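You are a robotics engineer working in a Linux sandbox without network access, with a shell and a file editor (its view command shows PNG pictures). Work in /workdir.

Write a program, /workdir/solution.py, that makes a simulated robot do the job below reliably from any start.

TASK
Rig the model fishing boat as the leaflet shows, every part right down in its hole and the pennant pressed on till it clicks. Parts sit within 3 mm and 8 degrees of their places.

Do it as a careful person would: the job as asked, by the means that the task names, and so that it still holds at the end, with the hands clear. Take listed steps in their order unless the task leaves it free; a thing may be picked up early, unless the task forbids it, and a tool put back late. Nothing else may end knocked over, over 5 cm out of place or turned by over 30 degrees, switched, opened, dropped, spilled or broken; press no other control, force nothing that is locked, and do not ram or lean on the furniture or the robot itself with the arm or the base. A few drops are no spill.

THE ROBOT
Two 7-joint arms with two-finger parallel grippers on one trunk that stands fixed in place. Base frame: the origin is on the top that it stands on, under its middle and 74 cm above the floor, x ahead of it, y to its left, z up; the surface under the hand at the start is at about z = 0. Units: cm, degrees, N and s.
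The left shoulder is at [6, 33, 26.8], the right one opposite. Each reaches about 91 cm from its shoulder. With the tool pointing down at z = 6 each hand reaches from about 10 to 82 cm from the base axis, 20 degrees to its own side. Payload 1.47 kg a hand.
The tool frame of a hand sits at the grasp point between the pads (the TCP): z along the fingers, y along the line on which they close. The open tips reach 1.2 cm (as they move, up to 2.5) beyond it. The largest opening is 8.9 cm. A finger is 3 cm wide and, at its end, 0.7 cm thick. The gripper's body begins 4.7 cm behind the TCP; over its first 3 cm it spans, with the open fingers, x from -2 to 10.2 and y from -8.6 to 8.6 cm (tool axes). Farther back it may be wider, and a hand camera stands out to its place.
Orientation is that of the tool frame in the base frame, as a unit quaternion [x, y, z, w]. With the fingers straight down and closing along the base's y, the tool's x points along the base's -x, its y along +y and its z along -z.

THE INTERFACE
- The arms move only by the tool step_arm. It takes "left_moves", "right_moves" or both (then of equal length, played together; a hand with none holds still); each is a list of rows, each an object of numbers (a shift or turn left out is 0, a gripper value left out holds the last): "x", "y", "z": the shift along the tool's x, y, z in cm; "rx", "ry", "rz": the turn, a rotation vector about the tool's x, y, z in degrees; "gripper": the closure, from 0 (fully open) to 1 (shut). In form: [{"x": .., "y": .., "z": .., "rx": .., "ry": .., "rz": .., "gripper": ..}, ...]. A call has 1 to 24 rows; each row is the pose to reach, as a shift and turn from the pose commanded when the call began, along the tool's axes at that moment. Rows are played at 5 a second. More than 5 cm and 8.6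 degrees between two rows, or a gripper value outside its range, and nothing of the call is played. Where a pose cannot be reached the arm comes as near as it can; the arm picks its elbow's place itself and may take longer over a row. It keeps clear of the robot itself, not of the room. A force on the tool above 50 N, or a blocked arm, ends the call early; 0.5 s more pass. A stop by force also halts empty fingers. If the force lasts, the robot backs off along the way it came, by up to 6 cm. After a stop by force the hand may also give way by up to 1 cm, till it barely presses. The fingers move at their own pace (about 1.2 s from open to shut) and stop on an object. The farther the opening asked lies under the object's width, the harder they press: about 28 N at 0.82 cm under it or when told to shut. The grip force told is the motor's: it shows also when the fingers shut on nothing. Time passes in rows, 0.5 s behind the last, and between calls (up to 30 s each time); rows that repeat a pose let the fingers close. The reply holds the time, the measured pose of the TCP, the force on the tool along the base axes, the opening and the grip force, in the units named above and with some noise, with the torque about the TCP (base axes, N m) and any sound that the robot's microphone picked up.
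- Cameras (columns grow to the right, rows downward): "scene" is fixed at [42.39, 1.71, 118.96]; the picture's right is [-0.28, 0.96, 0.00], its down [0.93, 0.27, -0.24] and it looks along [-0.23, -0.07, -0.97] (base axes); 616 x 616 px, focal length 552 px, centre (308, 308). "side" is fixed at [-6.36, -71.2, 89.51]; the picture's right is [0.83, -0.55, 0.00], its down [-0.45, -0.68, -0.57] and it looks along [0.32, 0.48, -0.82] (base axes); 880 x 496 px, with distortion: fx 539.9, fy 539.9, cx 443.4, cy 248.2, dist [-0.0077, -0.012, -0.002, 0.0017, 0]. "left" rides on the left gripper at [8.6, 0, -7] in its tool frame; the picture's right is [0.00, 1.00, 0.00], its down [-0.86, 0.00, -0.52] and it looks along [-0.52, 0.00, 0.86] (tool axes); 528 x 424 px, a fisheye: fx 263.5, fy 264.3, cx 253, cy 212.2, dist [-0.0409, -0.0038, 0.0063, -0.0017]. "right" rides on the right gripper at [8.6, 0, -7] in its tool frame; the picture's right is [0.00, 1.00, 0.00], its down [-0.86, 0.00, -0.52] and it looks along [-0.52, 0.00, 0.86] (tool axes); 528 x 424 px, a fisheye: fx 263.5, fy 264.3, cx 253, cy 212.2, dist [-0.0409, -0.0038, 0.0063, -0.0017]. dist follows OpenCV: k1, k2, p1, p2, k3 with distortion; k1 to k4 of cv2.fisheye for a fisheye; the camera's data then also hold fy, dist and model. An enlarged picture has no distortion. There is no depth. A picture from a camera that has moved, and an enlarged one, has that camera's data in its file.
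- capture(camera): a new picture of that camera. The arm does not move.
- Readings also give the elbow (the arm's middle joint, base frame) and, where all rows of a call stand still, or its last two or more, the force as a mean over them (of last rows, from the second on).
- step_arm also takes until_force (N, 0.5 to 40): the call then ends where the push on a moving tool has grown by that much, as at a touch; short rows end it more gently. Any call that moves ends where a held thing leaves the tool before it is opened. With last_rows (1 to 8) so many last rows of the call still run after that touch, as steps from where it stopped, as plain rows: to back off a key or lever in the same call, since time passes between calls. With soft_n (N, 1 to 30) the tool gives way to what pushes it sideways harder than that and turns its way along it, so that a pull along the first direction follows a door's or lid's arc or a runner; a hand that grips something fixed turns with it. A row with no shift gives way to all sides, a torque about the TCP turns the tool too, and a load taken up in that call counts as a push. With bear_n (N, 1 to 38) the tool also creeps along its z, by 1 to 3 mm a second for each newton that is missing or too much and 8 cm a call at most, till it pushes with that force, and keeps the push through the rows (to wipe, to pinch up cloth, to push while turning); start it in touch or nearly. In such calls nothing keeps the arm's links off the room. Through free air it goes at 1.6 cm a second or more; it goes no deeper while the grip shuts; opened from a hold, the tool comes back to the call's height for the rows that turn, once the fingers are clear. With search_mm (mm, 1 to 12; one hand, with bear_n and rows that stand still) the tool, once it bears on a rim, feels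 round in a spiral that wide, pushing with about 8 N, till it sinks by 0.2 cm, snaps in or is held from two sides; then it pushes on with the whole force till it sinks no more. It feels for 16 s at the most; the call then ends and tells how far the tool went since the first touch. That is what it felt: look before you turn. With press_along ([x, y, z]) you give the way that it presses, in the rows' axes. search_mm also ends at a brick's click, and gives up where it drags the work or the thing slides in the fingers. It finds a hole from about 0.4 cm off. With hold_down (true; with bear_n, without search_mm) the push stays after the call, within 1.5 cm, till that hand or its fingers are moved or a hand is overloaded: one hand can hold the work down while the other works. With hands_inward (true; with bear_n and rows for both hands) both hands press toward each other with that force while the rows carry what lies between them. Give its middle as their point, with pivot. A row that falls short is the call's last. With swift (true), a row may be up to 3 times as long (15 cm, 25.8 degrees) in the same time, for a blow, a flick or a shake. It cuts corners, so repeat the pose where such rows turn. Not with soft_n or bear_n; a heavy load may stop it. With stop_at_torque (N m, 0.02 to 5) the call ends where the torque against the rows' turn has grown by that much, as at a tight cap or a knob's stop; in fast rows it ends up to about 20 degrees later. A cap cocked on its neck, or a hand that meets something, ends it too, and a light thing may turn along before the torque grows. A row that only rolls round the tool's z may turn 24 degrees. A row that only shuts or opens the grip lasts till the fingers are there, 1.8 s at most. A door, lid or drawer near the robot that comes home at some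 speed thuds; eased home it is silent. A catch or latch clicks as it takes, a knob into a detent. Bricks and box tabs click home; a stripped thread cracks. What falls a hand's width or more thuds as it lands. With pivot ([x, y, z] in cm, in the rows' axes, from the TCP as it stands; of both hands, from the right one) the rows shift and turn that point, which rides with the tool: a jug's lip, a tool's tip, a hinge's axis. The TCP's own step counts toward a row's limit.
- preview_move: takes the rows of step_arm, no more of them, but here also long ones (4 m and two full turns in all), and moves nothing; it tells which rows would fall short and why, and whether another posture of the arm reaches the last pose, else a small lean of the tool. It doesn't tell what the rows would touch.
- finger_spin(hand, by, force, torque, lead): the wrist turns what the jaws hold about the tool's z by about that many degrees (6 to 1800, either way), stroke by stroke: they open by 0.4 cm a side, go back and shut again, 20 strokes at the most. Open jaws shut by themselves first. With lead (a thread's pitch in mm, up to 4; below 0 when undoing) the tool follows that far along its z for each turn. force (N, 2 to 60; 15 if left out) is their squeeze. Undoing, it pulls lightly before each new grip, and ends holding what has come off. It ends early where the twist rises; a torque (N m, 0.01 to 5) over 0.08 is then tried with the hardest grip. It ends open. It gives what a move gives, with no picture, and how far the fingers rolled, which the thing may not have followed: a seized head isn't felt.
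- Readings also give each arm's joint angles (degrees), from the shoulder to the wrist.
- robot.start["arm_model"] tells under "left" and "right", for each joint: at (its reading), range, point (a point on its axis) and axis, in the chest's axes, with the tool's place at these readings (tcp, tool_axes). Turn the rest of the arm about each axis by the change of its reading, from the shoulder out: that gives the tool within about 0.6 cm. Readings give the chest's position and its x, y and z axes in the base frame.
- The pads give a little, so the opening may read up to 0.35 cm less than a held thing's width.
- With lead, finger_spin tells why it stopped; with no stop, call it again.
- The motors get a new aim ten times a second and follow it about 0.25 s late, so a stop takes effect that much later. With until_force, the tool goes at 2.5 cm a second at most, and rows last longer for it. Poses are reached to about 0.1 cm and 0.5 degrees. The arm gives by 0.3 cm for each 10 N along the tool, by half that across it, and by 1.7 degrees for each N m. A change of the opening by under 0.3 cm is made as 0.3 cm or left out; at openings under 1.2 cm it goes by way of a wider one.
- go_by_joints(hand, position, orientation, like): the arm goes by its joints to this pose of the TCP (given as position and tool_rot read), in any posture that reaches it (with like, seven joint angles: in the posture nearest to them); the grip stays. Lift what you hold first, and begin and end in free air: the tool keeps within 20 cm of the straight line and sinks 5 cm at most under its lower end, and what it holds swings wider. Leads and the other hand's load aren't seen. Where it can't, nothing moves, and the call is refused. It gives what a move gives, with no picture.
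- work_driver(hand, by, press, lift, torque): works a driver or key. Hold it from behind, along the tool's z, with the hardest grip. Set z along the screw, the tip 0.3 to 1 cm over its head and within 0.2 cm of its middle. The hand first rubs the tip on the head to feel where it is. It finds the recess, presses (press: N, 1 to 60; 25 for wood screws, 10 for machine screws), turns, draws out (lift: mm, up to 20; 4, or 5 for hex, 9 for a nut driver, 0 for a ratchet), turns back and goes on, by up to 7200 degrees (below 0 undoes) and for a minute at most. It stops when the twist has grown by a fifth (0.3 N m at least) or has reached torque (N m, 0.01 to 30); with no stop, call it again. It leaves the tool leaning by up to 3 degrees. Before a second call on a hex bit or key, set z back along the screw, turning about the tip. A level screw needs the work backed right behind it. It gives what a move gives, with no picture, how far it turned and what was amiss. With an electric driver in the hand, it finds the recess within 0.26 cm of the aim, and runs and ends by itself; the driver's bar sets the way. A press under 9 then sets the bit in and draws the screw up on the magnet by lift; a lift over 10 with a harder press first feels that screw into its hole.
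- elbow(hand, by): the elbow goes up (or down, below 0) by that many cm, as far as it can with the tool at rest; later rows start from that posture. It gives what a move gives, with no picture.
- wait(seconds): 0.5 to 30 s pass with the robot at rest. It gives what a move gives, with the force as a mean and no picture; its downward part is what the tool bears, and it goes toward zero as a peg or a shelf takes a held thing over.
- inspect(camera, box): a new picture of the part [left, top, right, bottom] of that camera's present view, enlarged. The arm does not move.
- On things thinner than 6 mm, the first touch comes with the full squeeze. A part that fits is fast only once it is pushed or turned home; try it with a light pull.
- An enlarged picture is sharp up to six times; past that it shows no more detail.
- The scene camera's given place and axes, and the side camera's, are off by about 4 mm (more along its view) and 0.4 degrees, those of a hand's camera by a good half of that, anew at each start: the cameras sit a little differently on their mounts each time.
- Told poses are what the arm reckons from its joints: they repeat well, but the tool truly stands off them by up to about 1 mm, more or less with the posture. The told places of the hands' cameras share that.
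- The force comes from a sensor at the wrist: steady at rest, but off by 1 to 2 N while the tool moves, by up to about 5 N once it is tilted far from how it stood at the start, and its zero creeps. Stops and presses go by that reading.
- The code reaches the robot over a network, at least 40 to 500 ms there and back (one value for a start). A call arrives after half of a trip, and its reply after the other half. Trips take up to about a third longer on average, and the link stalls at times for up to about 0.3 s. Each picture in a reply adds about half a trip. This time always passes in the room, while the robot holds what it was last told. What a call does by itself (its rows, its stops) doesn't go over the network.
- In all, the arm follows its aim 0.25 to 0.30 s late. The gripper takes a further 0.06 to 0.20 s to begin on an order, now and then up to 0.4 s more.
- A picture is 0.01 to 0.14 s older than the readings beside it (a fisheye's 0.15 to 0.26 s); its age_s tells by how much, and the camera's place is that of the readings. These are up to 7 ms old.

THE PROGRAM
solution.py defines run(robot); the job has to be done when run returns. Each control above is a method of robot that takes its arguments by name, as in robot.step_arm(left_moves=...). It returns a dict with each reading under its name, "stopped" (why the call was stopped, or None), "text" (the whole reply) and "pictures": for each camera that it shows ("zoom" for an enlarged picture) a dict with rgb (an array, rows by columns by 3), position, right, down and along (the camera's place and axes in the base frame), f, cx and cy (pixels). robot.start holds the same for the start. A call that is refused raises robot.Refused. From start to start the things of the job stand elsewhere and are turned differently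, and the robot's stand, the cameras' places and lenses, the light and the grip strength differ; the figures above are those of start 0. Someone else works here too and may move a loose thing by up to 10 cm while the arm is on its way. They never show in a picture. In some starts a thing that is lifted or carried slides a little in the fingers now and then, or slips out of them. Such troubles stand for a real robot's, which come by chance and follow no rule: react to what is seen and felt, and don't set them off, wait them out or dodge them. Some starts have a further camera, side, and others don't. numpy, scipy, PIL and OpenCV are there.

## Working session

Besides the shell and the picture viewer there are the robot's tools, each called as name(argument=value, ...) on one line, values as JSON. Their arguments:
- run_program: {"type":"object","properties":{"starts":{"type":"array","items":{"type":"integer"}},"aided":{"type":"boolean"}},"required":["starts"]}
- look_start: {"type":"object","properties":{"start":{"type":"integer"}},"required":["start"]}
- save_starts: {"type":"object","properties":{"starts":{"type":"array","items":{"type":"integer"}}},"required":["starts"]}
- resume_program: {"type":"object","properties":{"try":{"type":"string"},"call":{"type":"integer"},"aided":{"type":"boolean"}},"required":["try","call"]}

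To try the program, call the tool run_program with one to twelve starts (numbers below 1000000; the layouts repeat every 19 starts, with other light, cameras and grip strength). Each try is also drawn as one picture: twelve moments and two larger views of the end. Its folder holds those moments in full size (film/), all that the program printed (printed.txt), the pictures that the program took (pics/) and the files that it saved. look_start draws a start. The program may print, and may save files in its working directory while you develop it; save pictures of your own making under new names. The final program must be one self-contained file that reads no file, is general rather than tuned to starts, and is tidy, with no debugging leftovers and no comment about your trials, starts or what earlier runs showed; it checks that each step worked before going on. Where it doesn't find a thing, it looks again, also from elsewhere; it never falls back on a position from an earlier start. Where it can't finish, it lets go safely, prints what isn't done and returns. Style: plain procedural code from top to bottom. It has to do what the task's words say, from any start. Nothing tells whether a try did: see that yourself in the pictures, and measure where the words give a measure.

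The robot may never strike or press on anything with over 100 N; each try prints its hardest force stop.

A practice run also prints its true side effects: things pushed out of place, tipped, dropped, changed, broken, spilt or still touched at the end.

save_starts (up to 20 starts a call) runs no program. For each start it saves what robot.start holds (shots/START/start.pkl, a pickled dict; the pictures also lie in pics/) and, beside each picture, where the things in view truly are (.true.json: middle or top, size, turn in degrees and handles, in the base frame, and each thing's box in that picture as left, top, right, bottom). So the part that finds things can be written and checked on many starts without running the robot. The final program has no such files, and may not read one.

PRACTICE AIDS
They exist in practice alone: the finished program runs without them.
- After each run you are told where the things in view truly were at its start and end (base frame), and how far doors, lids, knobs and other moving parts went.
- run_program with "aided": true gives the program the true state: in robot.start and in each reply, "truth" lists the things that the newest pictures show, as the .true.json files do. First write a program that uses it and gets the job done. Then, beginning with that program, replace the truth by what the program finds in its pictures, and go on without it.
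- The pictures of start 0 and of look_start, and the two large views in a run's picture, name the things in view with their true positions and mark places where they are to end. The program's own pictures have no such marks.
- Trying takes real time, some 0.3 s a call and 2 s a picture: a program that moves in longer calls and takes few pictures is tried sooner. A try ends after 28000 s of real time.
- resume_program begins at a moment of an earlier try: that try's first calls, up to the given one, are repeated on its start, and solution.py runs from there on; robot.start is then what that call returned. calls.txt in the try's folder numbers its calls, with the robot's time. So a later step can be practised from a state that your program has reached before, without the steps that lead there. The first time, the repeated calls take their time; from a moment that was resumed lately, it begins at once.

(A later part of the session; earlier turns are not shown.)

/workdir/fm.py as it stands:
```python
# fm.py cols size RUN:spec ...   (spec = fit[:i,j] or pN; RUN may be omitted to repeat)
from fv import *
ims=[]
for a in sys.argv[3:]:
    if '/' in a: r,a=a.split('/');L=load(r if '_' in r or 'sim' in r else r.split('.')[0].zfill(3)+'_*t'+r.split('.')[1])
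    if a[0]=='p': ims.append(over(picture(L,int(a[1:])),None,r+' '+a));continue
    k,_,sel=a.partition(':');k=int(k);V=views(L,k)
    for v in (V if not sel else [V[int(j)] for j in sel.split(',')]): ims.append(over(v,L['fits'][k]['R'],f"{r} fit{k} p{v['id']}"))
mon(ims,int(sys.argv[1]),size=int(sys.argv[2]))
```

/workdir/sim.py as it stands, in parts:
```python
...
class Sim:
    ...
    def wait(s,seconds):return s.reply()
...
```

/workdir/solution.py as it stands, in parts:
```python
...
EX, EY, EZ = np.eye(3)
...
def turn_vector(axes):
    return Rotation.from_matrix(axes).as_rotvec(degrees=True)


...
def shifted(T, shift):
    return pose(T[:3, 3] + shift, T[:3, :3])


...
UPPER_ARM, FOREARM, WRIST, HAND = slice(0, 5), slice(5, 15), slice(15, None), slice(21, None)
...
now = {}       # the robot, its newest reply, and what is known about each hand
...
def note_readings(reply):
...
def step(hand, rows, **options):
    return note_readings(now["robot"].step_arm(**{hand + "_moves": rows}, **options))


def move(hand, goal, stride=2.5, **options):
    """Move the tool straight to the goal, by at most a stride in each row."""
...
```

View /workdir/v/a.png

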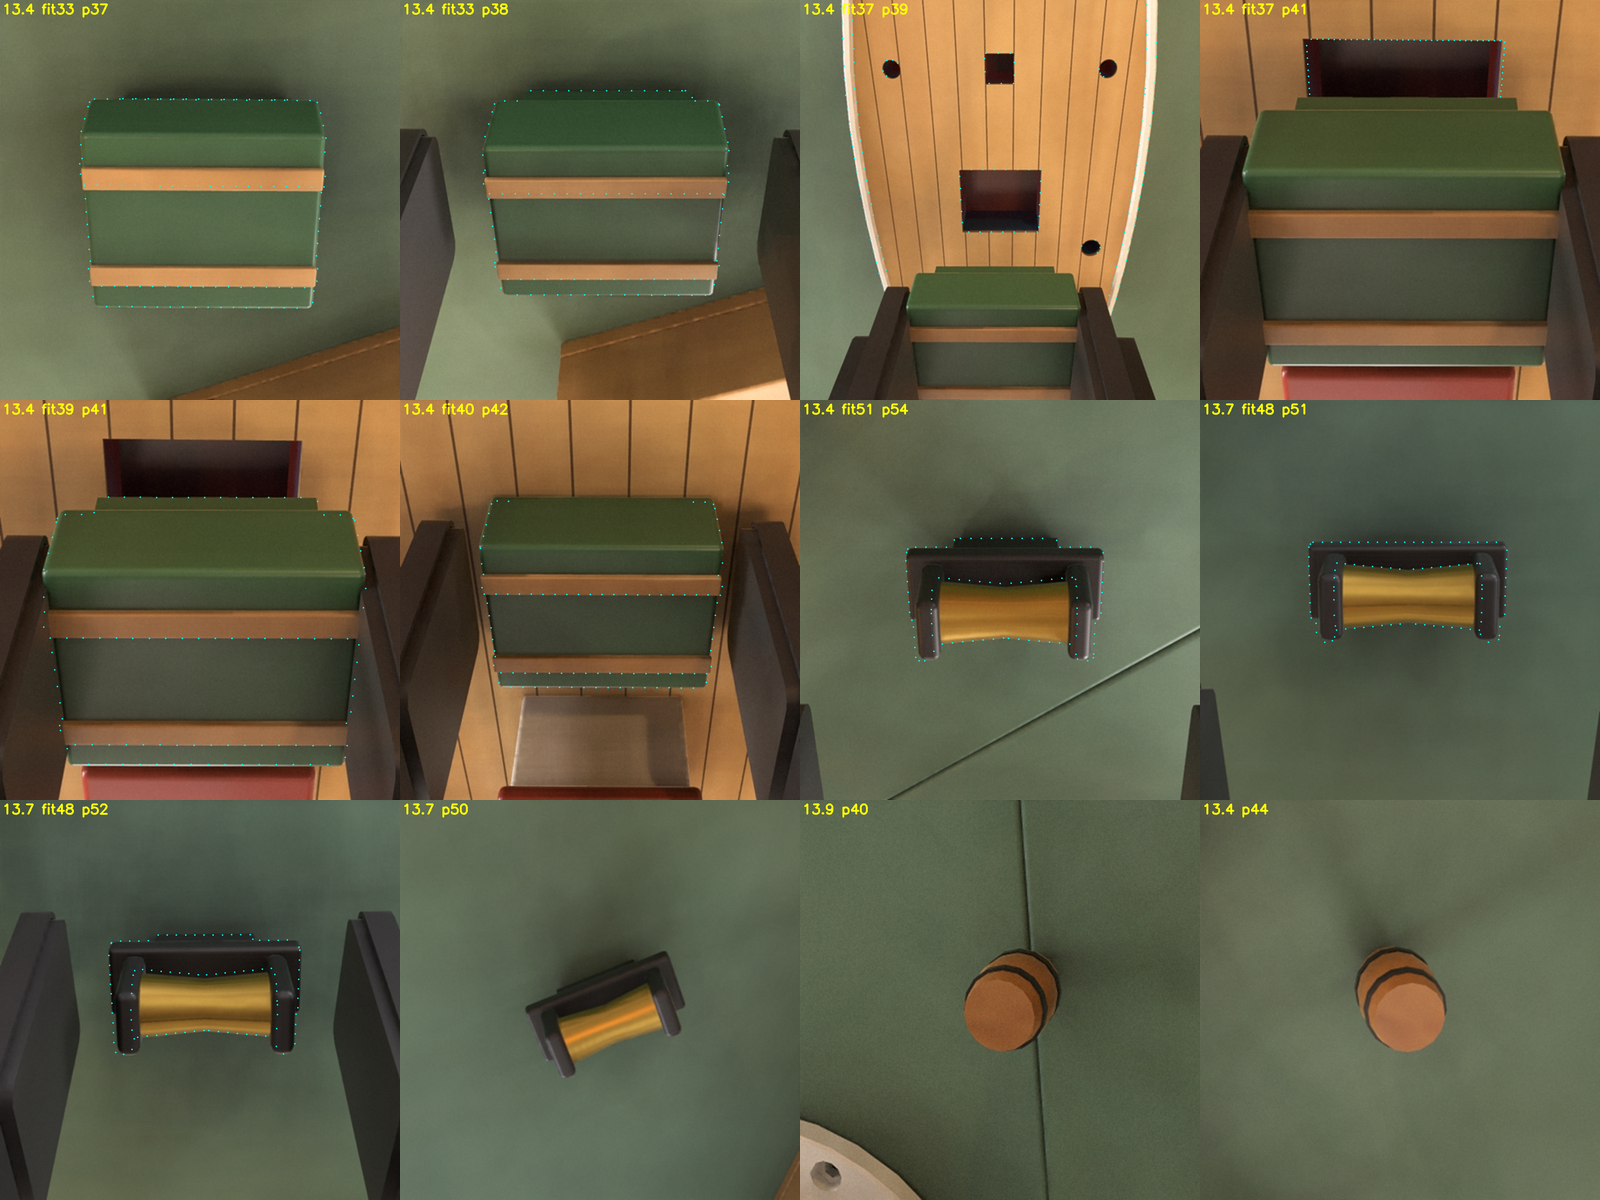

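```bash
cd /workdir && cat > x/exp1.py <<'E'

np.set_printoptions(precision=2, suppress=True, linewidth=200)
def run(robot):
    now.update(robot=robot, left=dict(holds=None), right=dict(holds=None)); note_readings(robot.start)
    h = HAND; T0 = now[h]["tool"].copy()
    def show(tag, r, full=False):
        print(tag, now[h]["tool"][:3, 3] - T0[:3, 3], turn_vector(now[h]["tool"][:3, :3] @ T0[:3, :3].T), r[h + "_wrist_force"], f"t{r['clock']:.0f}", (r["stopped"] or "")[:200 if full else 60], [l for l in r["text"].split("\n") if not l.startswith(("left_", "right_", "chest", "clock", "stopped"))])
    for mode in MODES:
        for d in OFFS:
            T = shifted(T0, np.r_[d, 0]); move(h, T); move(h, T)
            T = now[h]["tool"]; print("--", mode, T[:3, 3] - T0[:3, 3])
            if mode == "soft": show("  ", move(h, shifted(T, -DEPTH * EZ), 0.1, soft_n=1, until_force=12))
            if mode == "plain": show("  ", move(h, shifted(T, -DEPTH * EZ), 0.1, until_force=12))
            if mode == "search": show("  ", step(h, [{}] * 4, bear_n=10, search_mm=3, press_along=(-T[2, :3]).tolist()), True)
            if mode == "bear": show("  ", step(h, [{}] * 15, bear_n=8, soft_n=1, press_along=(-T[2, :3]).tolist()), True)
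            T = now[h]["tool"]; r = move(h, shifted(T, (T0[2, 3] + .2 - T[2, 3]) * EZ), 0.2, until_force=15)
            if r["stopped"]: show("  up", r)
    print("\n" * 3000)
E
(cat src/[a-d]*.py; echo 'HAND="right";DEPTH=1.7;MODES=("soft","search","plain");OFFS=((0,0),(.1,0),(0,-.12),(-.2,0),(.15,.15))'; cat x/exp1.py) > solution.py; grep -h -A9 "PLAN" runs/013_start*/printed.txt | awk '/PLAN/{n=$2; w=$9} /step/ && !/until/{last=$0} /fit.*, .*sup/{f=1} f&&/step/&&!/until/{match($0,/ w[0-9.]+/); print n,w,substr($0,RSTART,RLENGTH); f=0}' | sort | tr '\n' ';'
```

```text
cask 1.89  w1.87;cask 1.89  w1.88;cask 1.89  w3.68;deckhouse 3.6  w5.4;deckhouse 3.6  w5.44;hatch 4.05  w4.0;hatch 4.05  w4.0;hatch 4.05  w5.82;hatch 4.05  w5.84;rudder 3.4  w3.38;rudder 3.4  w3.39;rudder 3.4  w3.4;tiller 1.8  w1.79;tiller 1.8  w1.8;tiller 1.8  w3.56;windlass 3.1  w3.26;windlass 3.1  w3.52;windlass 3.1  w3.52;windlass 3.1  w3.6;windlass 3.1  w3.6;windlass 3.1  w3.6;windlass 3.1  w3.6;windlass 3.1  w4.86;windlass 3.1  w4.86;windlass 3.1  w4.86;windlass 3.1  w4.86;windlass 3.1  w4.86;windlass 3.1  w4.88;windlass 3.1  w4.88;windlass 3.1  w4.88;windlass 3.1  w4.88;windlass 3.1  w4.96;
```

resume_program(try="013_start4", call=135)

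```text
start 4: the program ran to its end; ended at 437 s after 60 calls; force stops 0; side effects: boat hatch is still touched; picture: runs/014_start4/film.png
truly, at the start (base frame, cm): model boat hull middle [31.3, 1.4, 4.0], turned 95.0 degrees; red mainsail middle [37.7, 30.3, 11.1], turned -124.0 degrees; white jib middle [33.5, 34.0, 8.8], turned -124.0 degrees; yellow mizzen sail middle [27.2, 34.6, 8.2], turned -124.0 degrees; fishing pole middle [27.9, 45.3, 9.8], turned -124.0 degrees; fishing pole middle [32.5, 42.2, 9.8], turned -124.0 degrees; deckhouse middle [40.3, -18.7, 1.9], turned 13.0 degrees; hatch cover middle [49.5, -28.1, 1.2], turned -20.0 degrees; windlass middle [18.4, -38.8, 1.6], turned -35.0 degrees; little cask middle [47.3, -42.9, 1.8], turned 36.0 degrees; rudder middle [21.9, 36.6, 5.1], turned -124.0 degrees; tiller middle [26.5, -29.3, 3.1], turned -86.0 degrees; blue pennant middle [27.0, -36.3, 3.4], turned -86.0 degrees; brown gift bottle middle [39.0, -49.5, 8.3], turned -76.0 degrees; yellow gift bottle middle [39.0, -58.3, 8.3], turned -76.0 degrees; leaflet middle [63.5, 0.9, 13.3], turned -92.0 degrees
truly, at the end (base frame, cm): model boat hull middle [31.0, 1.2, 4.0], turned 95.0 degrees; red mainsail middle [37.7, 30.3, 11.1], turned -124.0 degrees; white jib middle [33.5, 34.0, 8.8], turned -124.0 degrees; yellow mizzen sail middle [27.2, 34.6, 8.2], turned -124.0 degrees; fishing pole middle [27.9, 45.3, 9.8], turned -124.0 degrees; fishing pole middle [32.5, 42.2, 9.8], turned -124.0 degrees; deckhouse middle [31.6, -5.8, 8.7], turned -85.0 degrees; hatch cover middle [31.7, -0.3, 9.9], turned 95.0 degrees; windlass middle [18.4, -38.8, 1.6], turned -35.0 degrees; little cask middle [47.3, -42.9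, 1.8], turned 36.0 degrees; rudder middle [32.4, -16.0, 6.0], turned 95.0 degrees; tiller middle [32.3, -14.2, 9.9], turned 95.0 degrees; blue pennant middle [27.0, -36.3, 3.4], turned -86.0 degrees; leaflet middle [63.5, 0.9, 13.3], turned -92.0 degrees; fittings rack middle [33.7, -32.3, 1.7], turned -86.0 degrees; sail rack middle [31.1, 35.9, 1.2], turned -124.0 degrees
```

```bash
cd /workdir; grep -v '^\s*$' runs/014_start4/printed.txt | cut -c1-330
```

```text
-- soft [ 0.   -0.02  0.01]
   [-0.08  0.   -0.31] [-0.08  0.08 -0.  ] [-0.3, 0.1, -0.1] t320 stopped in row 7 (right hand): the force on the tool changed ["right joints allow a turn about the tool's z of: [210.0, -170.0]"]
-- soft [ 0.15 -0.03  0.02]
   [ 0.23  0.   -0.1 ] [ 0.01 -0.16 -0.16] [-0.2, -0.4, 0.3] t324 stopped in row 7 (right hand): the force on the tool changed ["right joints allow a turn about the tool's z of: [210.0, -170.0]"]
-- soft [ 0.04 -0.19  0.05]
   [ 0.05 -0.16 -0.17] [-0.42  0.23  0.57] [-1.0, -0.3, 1.2] t329 stopped in row 6 (right hand): the force on the tool changed ["right joints allow a turn about the tool's z of: [210.0, -170.0]"]
-- soft [-0.27  0.01 -0.06]
   [-0.09  0.02 -1.08] [-0.18  0.48 -0.01] [-0.5, 0.0, 0.6] t335 stopped in row 15 (right hand): the force on the tool change ["right joints allow a turn about the tool's z of: [210.0, -170.0]"]
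-- soft [ 0.12  0.06 -0.05]
   [ 0.18  0.18 -0.12] [-0.08 -0.08  0.41] [0.0, -0.1, -0.1] t341 stopped in row 6 (right hand): the force on the tool changed ["right joints allow a turn about the tool's z of: [210.0, -170.0]"]
-- search [ 0.    0.01 -0.01]
   [-0.13 -0.07 -1.19] [ 0.48  0.18 -0.16] [0.1, 1.0, 0.5] t348 stopped in row 4 (right hand): it sank and bears again, or is held from two sides; the commanded pose is now the measured one ["right joints allow a turn about the tool's z of: [210.0, -170.0]", 'the right tool went since the first touch: [-0.09, -0.15, -0.93]']
-- search [ 0.15  0.03 -0.07]
   [-0.3   0.   -1.24] [0.3  0.51 0.56] [-0.3, 0.3, 0.8] t358 stopped in row 4 (right hand): it sank and bears again, or is held from two sides; the commanded pose is now the measured one ["right joints allow a turn about the tool's z of: [210.0, -170.0]", 'the right tool went since the first touch: [-0.46, -0.15, -1.05]']
-- search [ 0.03 -0.12  0.03]
   [-0.27  0.13 -0.36] [ 0.26 -0.39  0.49] [1.1, -3.3, 8.7] t380  ["right joints allow a turn about the tool's z of: [210.0, -180.0]", 'the right tool went since the first touch: [-0.36, 0.11, -0.08]']
-- search [-0.27  0.01  0.04]
   [-0.4  -0.12 -1.27] [0.55 0.43 0.32] [-0.6, 0.5, 1.6] t386 stopped in row 4 (right hand): it sank and bears again, or is held from two sides; the commanded pose is now the measured one ["right joints allow a turn about the tool's z of: [210.0, -180.0]", 'the right tool went since the first touch: [-0.24, -0.25, -0.92]']
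-- search [0.17 0.05 0.  ]
   [ 0.11 -0.12 -0.42] [-0.07 -0.4   0.33] [2.5, 0.8, 7.4] t407  ["right joints allow a turn about the tool's z of: [210.0, -170.0]", 'the right tool went since the first touch: [-0.08, -0.24, -0.07]']
-- plain [0.02 0.   0.05]
   [ 0.06  0.07 -0.4 ] [-0.08  0.08 -0.16] [-0.5, -0.2, 0.8] t413 stopped in row 8 (right hand): the force on the tool changed ["right joints allow a turn about the tool's z of: [210.0, -170.0]"]
-- plain [ 0.14 -0.01 -0.07]
   [ 0.12  0.06 -0.41] [-0.08  0.08 -0.16] [-0.6, 0.0, 0.9] t418 stopped in row 8 (right hand): the force on the tool changed ["right joints allow a turn about the tool's z of: [210.0, -170.0]"]
-- plain [ 0.02 -0.06 -0.03]
   [ 0.08 -0.08 -0.42] [-0.08  0.08 -0.16] [-0.5, 0.0, 0.6] t424 stopped in row 9 (right hand): the force on the tool changed ["right joints allow a turn about the tool's z of: [210.0, -170.0]"]
-- plain [-0.16 -0.04 -0.04]
   [-0.12  0.06 -0.43] [ 0.01 -0.16  0.33] [-0.6, -0.3, 0.6] t429 stopped in row 9 (right hand): the force on the tool changed ["right joints allow a turn about the tool's z of: [260.0, -170.0]"]
-- plain [ 0.11  0.09 -0.02]
   [ 0.2   0.23 -0.41] [-0.18  0.32  0.32] [-0.1, 0.6, 0.3] t435 stopped in row 10 (right hand): the force on the tool change ["right joints allow a turn about the tool's z of: [210.0, -170.0]"]
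```

```bash
cd /workdir && cat > x/exp2.py <<'E'

np.set_printoptions(precision=2, suppress=True, linewidth=200)
def run(robot):
    now.update(robot=robot, left=dict(holds=None), right=dict(holds=None)); note_readings(robot.start)
    h = HAND; T0 = now[h]["tool"].copy(); C = np.zeros(3)
    def rel(d, n=1, **k):
        v = np.array(d) @ T0[:3, :3]; C[:] += d
        return step(h, [dict(zip("xyz", (v * (i + 1) / n).tolist())) for i in range(n)], **k)
    def e(): return now[h]["tool"][:3, 3] - T0[:3, 3] - C
    for d in [(0, 0, 1), (.05, 0, 0), (.05, 0, 0), (.05, 0, 0), (.05, 0, 0), (-.05, 0, 0), (-.05, 0, 0), (-.05, 0, 0), (-.05, 0, 0), (0, .05, 0), (0, .05, 0), (0, .05, 0), (0, .05, 0), (0, -.05, 0), (0, -.05, 0), (0, -.05, 0), (0, -.05, 0), (0, 0, 1), (0, 0, -.5), (0, 0, -.5), (0, 0, -.5), (0, 0, 1.5), (0.1, 0, -.5), (0, 0.1, -.5), (-.1, -.1, -.5)]:
        rel(d, 3); a = e(); note_readings(robot.wait(seconds=0.5)); b = e(); note_readings(robot.wait(seconds=2))
        print(d, a, b, e())
    print("\n" * 3000)
E
(cat src/[a-d]*.py; echo 'HAND="right"'; cat x/exp2.py) > solution.py
```

```text
(no output)
```

resume_program(try="013_start4", call=135)

```text
start 4: the program ran to its end; ended at 440 s after 75 calls; force stops 0; side effects: boat hatch is still touched; picture: runs/015_start4/film.png
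truly, at the start (base frame, cm): model boat hull middle [31.3, 1.4, 4.0], turned 95.0 degrees; red mainsail middle [37.7, 30.3, 11.1], turned -124.0 degrees; white jib middle [33.5, 34.0, 8.8], turned -124.0 degrees; yellow mizzen sail middle [27.2, 34.6, 8.2], turned -124.0 degrees; fishing pole middle [27.9, 45.3, 9.8], turned -124.0 degrees; fishing pole middle [32.5, 42.2, 9.8], turned -124.0 degrees; deckhouse middle [40.3, -18.7, 1.9], turned 13.0 degrees; hatch cover middle [49.5, -28.1, 1.2], turned -20.0 degrees; windlass middle [18.4, -38.8, 1.6], turned -35.0 degrees; little cask middle [47.3, -42.9, 1.8], turned 36.0 degrees; rudder middle [21.9, 36.6, 5.1], turned -124.0 degrees; tiller middle [26.5, -29.3, 3.1], turned -86.0 degrees; blue pennant middle [27.0, -36.3, 3.4], turned -86.0 degrees; brown gift bottle middle [39.0, -49.5, 8.3], turned -76.0 degrees; yellow gift bottle middle [39.0, -58.3, 8.3], turned -76.0 degrees; leaflet middle [63.5, 0.9, 13.3], turned -92.0 degrees
truly, at the end (base frame, cm): model boat hull middle [31.3, 1.4, 4.0], turned 95.0 degrees; red mainsail middle [37.7, 30.3, 11.1], turned -124.0 degrees; white jib middle [33.5, 34.0, 8.8], turned -124.0 degrees; yellow mizzen sail middle [27.2, 34.6, 8.2], turned -124.0 degrees; fishing pole middle [27.9, 45.3, 9.8], turned -124.0 degrees; fishing pole middle [32.5, 42.2, 9.8], turned -124.0 degrees; deckhouse middle [31.9, -5.7, 8.7], turned -85.0 degrees; hatch cover middle [31.6, -0.4, 9.9], turned 95.0 degrees; windlass middle [18.4, -38.8, 1.6], turned -35.0 degrees; little cask middle [47.3, -42.9, 1.8], turned 36.0 degrees; rudder middle [32.7, -15.8, 6.0], turned 95.0 degrees; tiller middle [32.5, -14.0, 9.9], turned 94.0 degrees; blue pennant middle [27.0, -36.3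, 3.4], turned -86.0 degrees; leaflet middle [63.5, 0.9, 13.3], turned -92.0 degrees; fittings rack middle [33.7, -32.3, 1.7], turned -86.0 degrees; sail rack middle [31.1, 35.9, 1.2], turned -124.0 degrees
```

```bash
cd /workdir; grep -v '^\s*$' runs/015_start4/printed.txt | cut -c1-330
```

```text
(0, 0, 1) [ 0.01 -0.01  0.01] [0.   0.02 0.01] [0.   0.02 0.02]
(0.05, 0, 0) [0.01 0.05 0.01] [0.01 0.04 0.01] [0.01 0.04 0.01]
(0.05, 0, 0) [-0.04  0.04  0.01] [-0.04  0.04  0.01] [-0.04  0.04  0.01]
(0.05, 0, 0) [0.03 0.05 0.03] [0.03 0.05 0.03] [0.03 0.05 0.03]
(0.05, 0, 0) [-0.02  0.05  0.03] [-0.02  0.05  0.03] [-0.02  0.05  0.03]
(-0.05, 0, 0) [0.03 0.05 0.03] [0.03 0.05 0.03] [0.03 0.05 0.03]
(-0.05, 0, 0) [0.08 0.05 0.03] [0.08 0.05 0.03] [0.08 0.05 0.03]
(-0.05, 0, 0) [ 0.01  0.04 -0.02] [ 0.01  0.04 -0.02] [ 0.01  0.04 -0.02]
(-0.05, 0, 0) [ 0.06  0.04 -0.02] [ 0.06  0.04 -0.02] [ 0.06  0.04 -0.02]
(0, 0.05, 0) [ 0.06 -0.01 -0.02] [ 0.06 -0.01 -0.02] [ 0.06 -0.01 -0.02]
(0, 0.05, 0) [ 0.05  0.03 -0.01] [ 0.05  0.03 -0.02] [ 0.05  0.03 -0.02]
(0, 0.05, 0) [ 0.05 -0.02 -0.02] [ 0.05 -0.02 -0.02] [ 0.05 -0.02 -0.02]
(0, 0.05, 0) [-0.    0.04 -0.01] [ 0.01  0.03 -0.01] [-0.    0.03 -0.01]
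(0, -0.05, 0) [ 0.05 -0.03  0.05] [ 0.05 -0.02  0.06] [ 0.05 -0.02  0.06]
(0, -0.05, 0) [0.05 0.03 0.06] [0.05 0.03 0.06] [0.05 0.03 0.06]
(0, -0.05, 0) [ 0.06 -0.03  0.07] [ 0.05 -0.03  0.07] [ 0.05 -0.03  0.07]
(0, -0.05, 0) [0.05 0.02 0.07] [0.05 0.02 0.07] [0.05 0.02 0.07]
(0, 0, 1) [-0.   -0.07  0.01] [-0.   -0.05  0.01] [-0.   -0.05  0.01]
(0, 0, -0.5) [-0.   -0.02  0.03] [ 0.02 -0.03  0.04] [ 0.02 -0.03  0.04]
(0, 0, -0.5) [ 0.03 -0.03  0.07] [ 0.02 -0.01  0.08] [ 0.02 -0.02  0.08]
(0, 0, -0.5) [ 0.03 -0.    0.  ] [ 0.04 -0.    0.02] [ 0.04 -0.    0.02]
(0, 0, 1.5) [ 0.03 -0.    0.04] [0.03 0.01 0.03] [0.03 0.01 0.03]
(0.1, 0, -0.5) [0.01 0.01 0.04] [0.01 0.01 0.04] [0.01 0.01 0.04]
(0, 0.1, -0.5) [ 0.02 -0.02  0.04] [ 0.03 -0.02  0.05] [ 0.03 -0.02  0.05]
(-0.1, -0.1, -0.5) [ 0.05 -0.06  0.06] [ 0.05 -0.05  0.08] [ 0.05 -0.05  0.07]
```

```bash
cd /workdir && cat > x/exp3.py <<'E'

np.set_printoptions(precision=2, suppress=True, linewidth=200)
def run(robot):
    now.update(robot=robot, left=dict(holds=None), right=dict(holds=None)); note_readings(robot.start)
    h = HAND; T0 = now[h]["tool"].copy()
    def P(): return now[h]["tool"][:3, 3] - T0[:3, 3]
    for d in OFFS:
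        for i in range(6):
            move(h, shifted(T0, np.r_[d, -.15 * (i % 2)]))
            if np.linalg.norm(P()[:2] - d) < .035: break
        s = f"{P()}"
        for z in (-.45, -.6, -.8, -1.2):
            r = step(h, [dict(z=float((P()[2] - z if z == -.45 else z0 - z) * (i + 1) / 3)) for i in range(3)]); z0 = z
            s += f" | {P()} F{now[h]['force']}"
            if now[h]["force"][2] > 9: break
        print(s)
        step(h, [dict(z=float((z0 - .1) * (i + 1) / 6)) for i in range(6)])
    print("\n" * 3000)
E
(cat src/[a-d]*.py; echo 'HAND="right";OFFS=[(x,-.03) for x in(-.1,-.06,-.14,-.02,-.18,.02,-.22,.06,-.26)]+[(-.1,y) for y in (.01,-.07,.05,-.11,.09,-.15,.13,-.19)]'; cat x/exp3.py) > solution.py
```

```text
(no output)
```

resume_program(try="013_start4", call=135)

```text
start 4: the program ran to its end; ended at 430 s after 96 calls; force stops 0; side effects: boat hatch is still touched; picture: runs/016_start4/film.png
truly, at the start (base frame, cm): model boat hull middle [31.3, 1.4, 4.0], turned 95.0 degrees; red mainsail middle [37.7, 30.3, 11.1], turned -124.0 degrees; white jib middle [33.5, 34.0, 8.8], turned -124.0 degrees; yellow mizzen sail middle [27.2, 34.6, 8.2], turned -124.0 degrees; fishing pole middle [27.9, 45.3, 9.8], turned -124.0 degrees; fishing pole middle [32.5, 42.2, 9.8], turned -124.0 degrees; deckhouse middle [40.3, -18.7, 1.9], turned 13.0 degrees; hatch cover middle [49.5, -28.1, 1.2], turned -20.0 degrees; windlass middle [18.4, -38.8, 1.6], turned -35.0 degrees; little cask middle [47.3, -42.9, 1.8], turned 36.0 degrees; rudder middle [21.9, 36.6, 5.1], turned -124.0 degrees; tiller middle [26.5, -29.3, 3.1], turned -86.0 degrees; blue pennant middle [27.0, -36.3, 3.4], turned -86.0 degrees; brown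 gift bottle middle [39.0, -49.5, 8.3], turned -76.0 degrees; yellow gift bottle middle [39.0, -58.3, 8.3], turned -76.0 degrees; leaflet middle [63.5, 0.9, 13.3], turned -92.0 degrees
truly, at the end (base frame, cm): model boat hull middle [31.3, 1.0, 4.0], turned 95.0 degrees; red mainsail middle [37.7, 30.3, 11.1], turned -124.0 degrees; white jib middle [33.5, 34.0, 8.8], turned -124.0 degrees; yellow mizzen sail middle [27.2, 34.6, 8.2], turned -124.0 degrees; fishing pole middle [27.9, 45.3, 9.8], turned -124.0 degrees; fishing pole middle [32.5, 42.2, 9.8], turned -124.0 degrees; deckhouse middle [31.9, -6.0, 8.7], turned -85.0 degrees; hatch cover middle [31.5, -0.6, 9.4], turned 95.0 degrees; windlass middle [18.4, -38.8, 1.6], turned -35.0 degrees; little cask middle [47.3, -42.9, 1.8], turned 36.0 degrees; rudder middle [32.7, -16.1, 6.0], turned 95.0 degrees; tiller middle [32.5, -14.4, 9.9], turned 94.0 degrees; blue pennant middle [27.0, -36.3, 3.4], turned -86.0 degrees; leaflet middle [63.5, 0.9, 13.3], turned -92.0 degrees; fittings rack middle [33.7, -32.3, 1.7], turned -86.0 degrees; sail rack middle [31.1, 35.9, 1.2], turned -124.0 degrees
```

```bash
cd /workdir; grep -v '^\s*$' runs/016_start4/printed.txt | cut -c1-330
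```

```text
[-0.09 -0.04  0.  ] | [-0.08  0.04 -0.38] F[-0.3  1.7  1.8] | [-0.07  0.03 -0.52] F[-0.3  3.   0.8] | [-0.07  0.04 -0.68] F[-0.5  3.2  1. ] | [-0.08  0.03 -1.06] F[-2.5  0.5  5.2]
[-0.08 -0.02 -0.15] | [-0.06 -0.02 -0.23] F[-1.8 -4.9  9.3]
[-0.05 -0.11 -0.04] | [-0.11 -0.12 -0.52] F[-0.2  0.  -0.1] | [-0.09 -0.08 -0.63] F[-0.4  0.1 -0.2] | [-0.08 -0.09 -0.84] F[-0.1  0.4 -0.1] | [-0.04 -0.09 -1.07] F[-2.6 -4.3  8.5]
[-0.01 -0.01  0.01] | [-0.01  0.03 -0.16] F[-4.6 -6.8 12.2]
[-0.15 -0.02  0.07] | [-0.16 -0.08 -0.42] F[ 0.4 -2.2  0.8] | [-0.16 -0.1  -0.63] F[ 0.1 -0.5  0.1] | [-0.17 -0.09 -0.85] F[ 0.   0.  -0.3] | [-0.14 -0.08 -1.05] F[-1.8 -3.2  6.2]
[ 0.03 -0.05  0.03] | [ 0.16  0.06 -0.12] F[-2.8 -3.3 10.6]
[-0.21 -0.01 -0.13] | [-0.17 -0.06 -0.47] F[0.1 0.  0.1] | [-0.18 -0.05 -0.59] F[ 0.  -0.1  0.2] | [-0.16 -0.04 -0.83] F[0.  0.  0.1] | [-0.14 -0.03 -1.07] F[-1.9 -2.6  5.4]
[ 0.08 -0.03 -0.1 ] | [ 0.16  0.07 -0.11] F[-2.6 -2.6 10.1]
[-0.28 -0.01 -0.06] | [-0.18 -0.02 -0.46] F[2.5 0.2 1. ] | [-0.19 -0.04 -0.55] F[2.9 0.2 0.7] | [-0.18 -0.06 -0.75] F[3.  0.1 0.7] | [-0.16 -0.04 -1.08] F[ 1.1 -2.6  6.2]
[ 0.01  0.04 -0.11] | [ 0.01  0.11 -0.13] F[-4.7 -8.3 16.7]
[-0.09 -0.08  0.09] | [ 0.08  0.05 -0.13] F[-2.4 -3.4 10.3]
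[-0.13  0.05 -0.17] | [-0.12  0.08 -0.17] F[-5.4 -7.2 12.5]
[-0.08 -0.13 -0.09] | [ 0.08  0.02 -0.12] F[-2.6 -3.1 10.2]
[-0.11  0.08  0.05] | [ 0.    0.26 -0.15] F[-2.  -3.6  9.6]
[-0.09 -0.18  0.06] | [-0.22 -0.07 -0.47] F[-2.3  1.6  1. ] | [-0.18 -0.09 -0.58] F[-3.4  1.4  1.1] | [-0.15 -0.08 -0.8 ] F[-3.   1.7  0.2] | [-0.16 -0.07 -1.13] F[-3.5  0.3  5.2]
[-0.09  0.12  0.03] | [-0.01  0.23 -0.13] F[-2.2 -2.6  9.9]
[-0.11 -0.22 -0.12] | [-0.15 -0.19 -0.36] F[-1.8  1.7  2.6] | [-0.13 -0.2  -0.6 ] F[-1.   2.4  0.7] | [-0.14 -0.18 -0.74] F[-1.5  2.9  1.4] | [-0.11 -0.23 -1.11] F[-2.8  0.2  5.5]
```

```bash
cd /workdir
grep -E "fit[0-9]+ (tiller|deckhouse|cask|windlass)" runs/013_start15/printed.txt | cut -c1-90 | head -50
```

```text
  fit9 tiller p[17] sup 0.87 d [ 0.14  0.03 -0.28] r [ 1.1  0.1 -0.3]
  fit10 tiller p[17, 18] sup 0.79 d [ 0.01 -0.03  0.04] r [-0.5  0.4  0.1]
  fit12 tiller p[20] sup 0.86 d [-0.04  0.14 -0.04] r [ 0.  -0.3  0.4]
  fit13 tiller p[20] sup 0.89 d [-0.22  0.14  0.13] r [ 0.1 -2.4  0.3]
  fit15 tiller p[21] sup 0.88 d [-0.    0.01 -0.  ] r [ 0.  -0.3 -0.1]
  fit16 tiller p[21] sup 0.93 d [-0.05  0.01  0.05] r [ 0.2 -2.3 -0.1]
  fit17 tiller p[22] sup 0.88 d [ 0.07  0.02 -0.01] r [-0.1  0.1 -0. ]
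  fit18 deckhouse p[25] sup 0.97 d [ 0.12  0.21 -0.23] r [ 0.  -0.   0.1]
  fit19 deckhouse p[25, 26] sup 0.97 d [-0.01  0.01 -0.03] r [ 0.  -0.1  0. ]
  fit21 deckhouse p[28] sup 0.32 d [-0.01 -0.   -0.01] r [ 0.  0. -0.]
  fit22 deckhouse p[28] sup 0.65 d [-0.03  0.09  0.52] r [-0.2 11.7 -0.3]
  fit24 deckhouse p[29] sup 0.69 d [-0.02 -0.01  0.04] r [0.2 0.1 0. ]
  fit25 deckhouse p[29] sup 0.93 d [-0.12 -0.01 -0.01] r [-0.   3.7 -0.3]
  fit26 deckhouse p[30] sup 0.96 d [-0.02  0.06 -0.98] r [ 0.1 -0.1 -0.1]
  fit36 cask p[41] sup 0.05 d [-0.4  -0.36  0.07] r [-0.   0.   0.3]
  fit37 cask p[44] sup 0.69 d [-0.34 -0.13 -0.27] r [-0.   0.  -3.3]
  fit38 cask p[44, 45] sup 0.62 d [-0.04 -0.05 -0.06] r [ 0.  -0.   0.1]
  fit39 cask p[44, 45, 46] sup 0.62 d [-0.   -0.01 -0.01] r [ 0.  -0.   0.1]
  fit40 cask p[47] sup 0.70 d [0.13 0.12 0.03] r [ 0.  -0.   1.2]
  fit41 cask p[47, 48] sup 0.62 d [0.04 0.03 0.11] r [ 0.  -0.  -0.7]
  fit42 cask p[47, 48, 49] sup 0.63 d [-0.01 -0.01 -0.02] r [ 0. -0.  0.]
  fit44 cask p[51] sup 0.59 d [-0.04  0.1   0.04] r [-0.1  0.4 -0.6]
  fit45 cask p[51] sup 0.73 d [-0.07  0.1  -0.13] r [-0.1  6.8 -0.5]
  fit47 cask p[52] sup 0.58 d [-0.  0.  0.] r [0.  0.2 0.2]
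  fit48 cask p[52] sup 0.58 d [ 0.01 -0.   -0.01] r [ 0.   0.4 -0. ]
  fit49 cask p[53] sup 0.74 d [-0.04  0.04  0.05] r [-0.2  0.   0.1]
  fit50 windlass p[56] sup 0.61 d [ 0.01 -0.07 -0.27] r [-0.   0.   0.5]
  fit51 windlass p[56, 57] sup 0.50 d [-0.01  0.01  0.01] r [-0.  -0.  -0.1]
  fit52 windlass p[60] sup 0.61 d [-0.06  0.1  -0.28] r [-0.   0.  -0.2]
  fit53 windlass p[60, 61] sup 0.52 d [-0.01 -0.01 -0.  ] r [ 0.  -0.  -0.1]
  fit54 windlass p[64] sup 0.60 d [-0.06  0.01 -0.27] r [-0.   0.  -0.2]
  fit55 windlass p[64, 65] sup 0.51 d [-0.01 -0.01 -0.01] r [-0. -0. -0.]
  fit56 windlass p[68] sup 0.62 d [-0.09  0.02 -0.27] r [-0.  0.  0.]
  fit57 windlass p[68, 69] sup 0.52 d [-0.02  0.01 -0.03] r [-0.   0.  -0.1]
  fit58 windlass p[72] sup 0.61 d [-0.03  0.02 -0.26] r [-0.   0.  -0.1]
  fit59 windlass p[72, 73] sup 0.56 d [-0.02 -0.01 -0.04] r [-0.  -0.  -0.1]
  fit60 windlass p[76] sup 0.63 d [-0.07  0.05 -0.28] r [-0.   0.  -0.2]
  fit61 windlass p[76, 77] sup 0.57 d [-0.01  0.   -0.03] r [-0.  0.  0.]
  fit62 windlass p[80] sup 0.61 d [-0.04  0.04 -0.26] r [-0.  0. -0.]
  fit63 windlass p[80, 81] sup 0.56 d [-0.01 -0.   -0.  ] r [-0.  -0.   0.1]
  fit64 windlass p[84] sup 0.52 d [-0.06 -0.11 -0.3 ] r [ 0.   0.  -0.5]
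  fit65 windlass p[87] sup 0.51 d [ 0.23  0.03 -0.28] r [ 0.   0.  -0.4]
  fit66 windlass p[90] sup 0.50 d [ 0.24  0.02 -0.29] r [ 0.   0.  -0.3]
```

```bash
cd /workdir && python3 fm.py 3 533 13.15/10:1 16 14:1 25 48 42:2 51:1 64 13.4/p26
```

```text
(no output)
```

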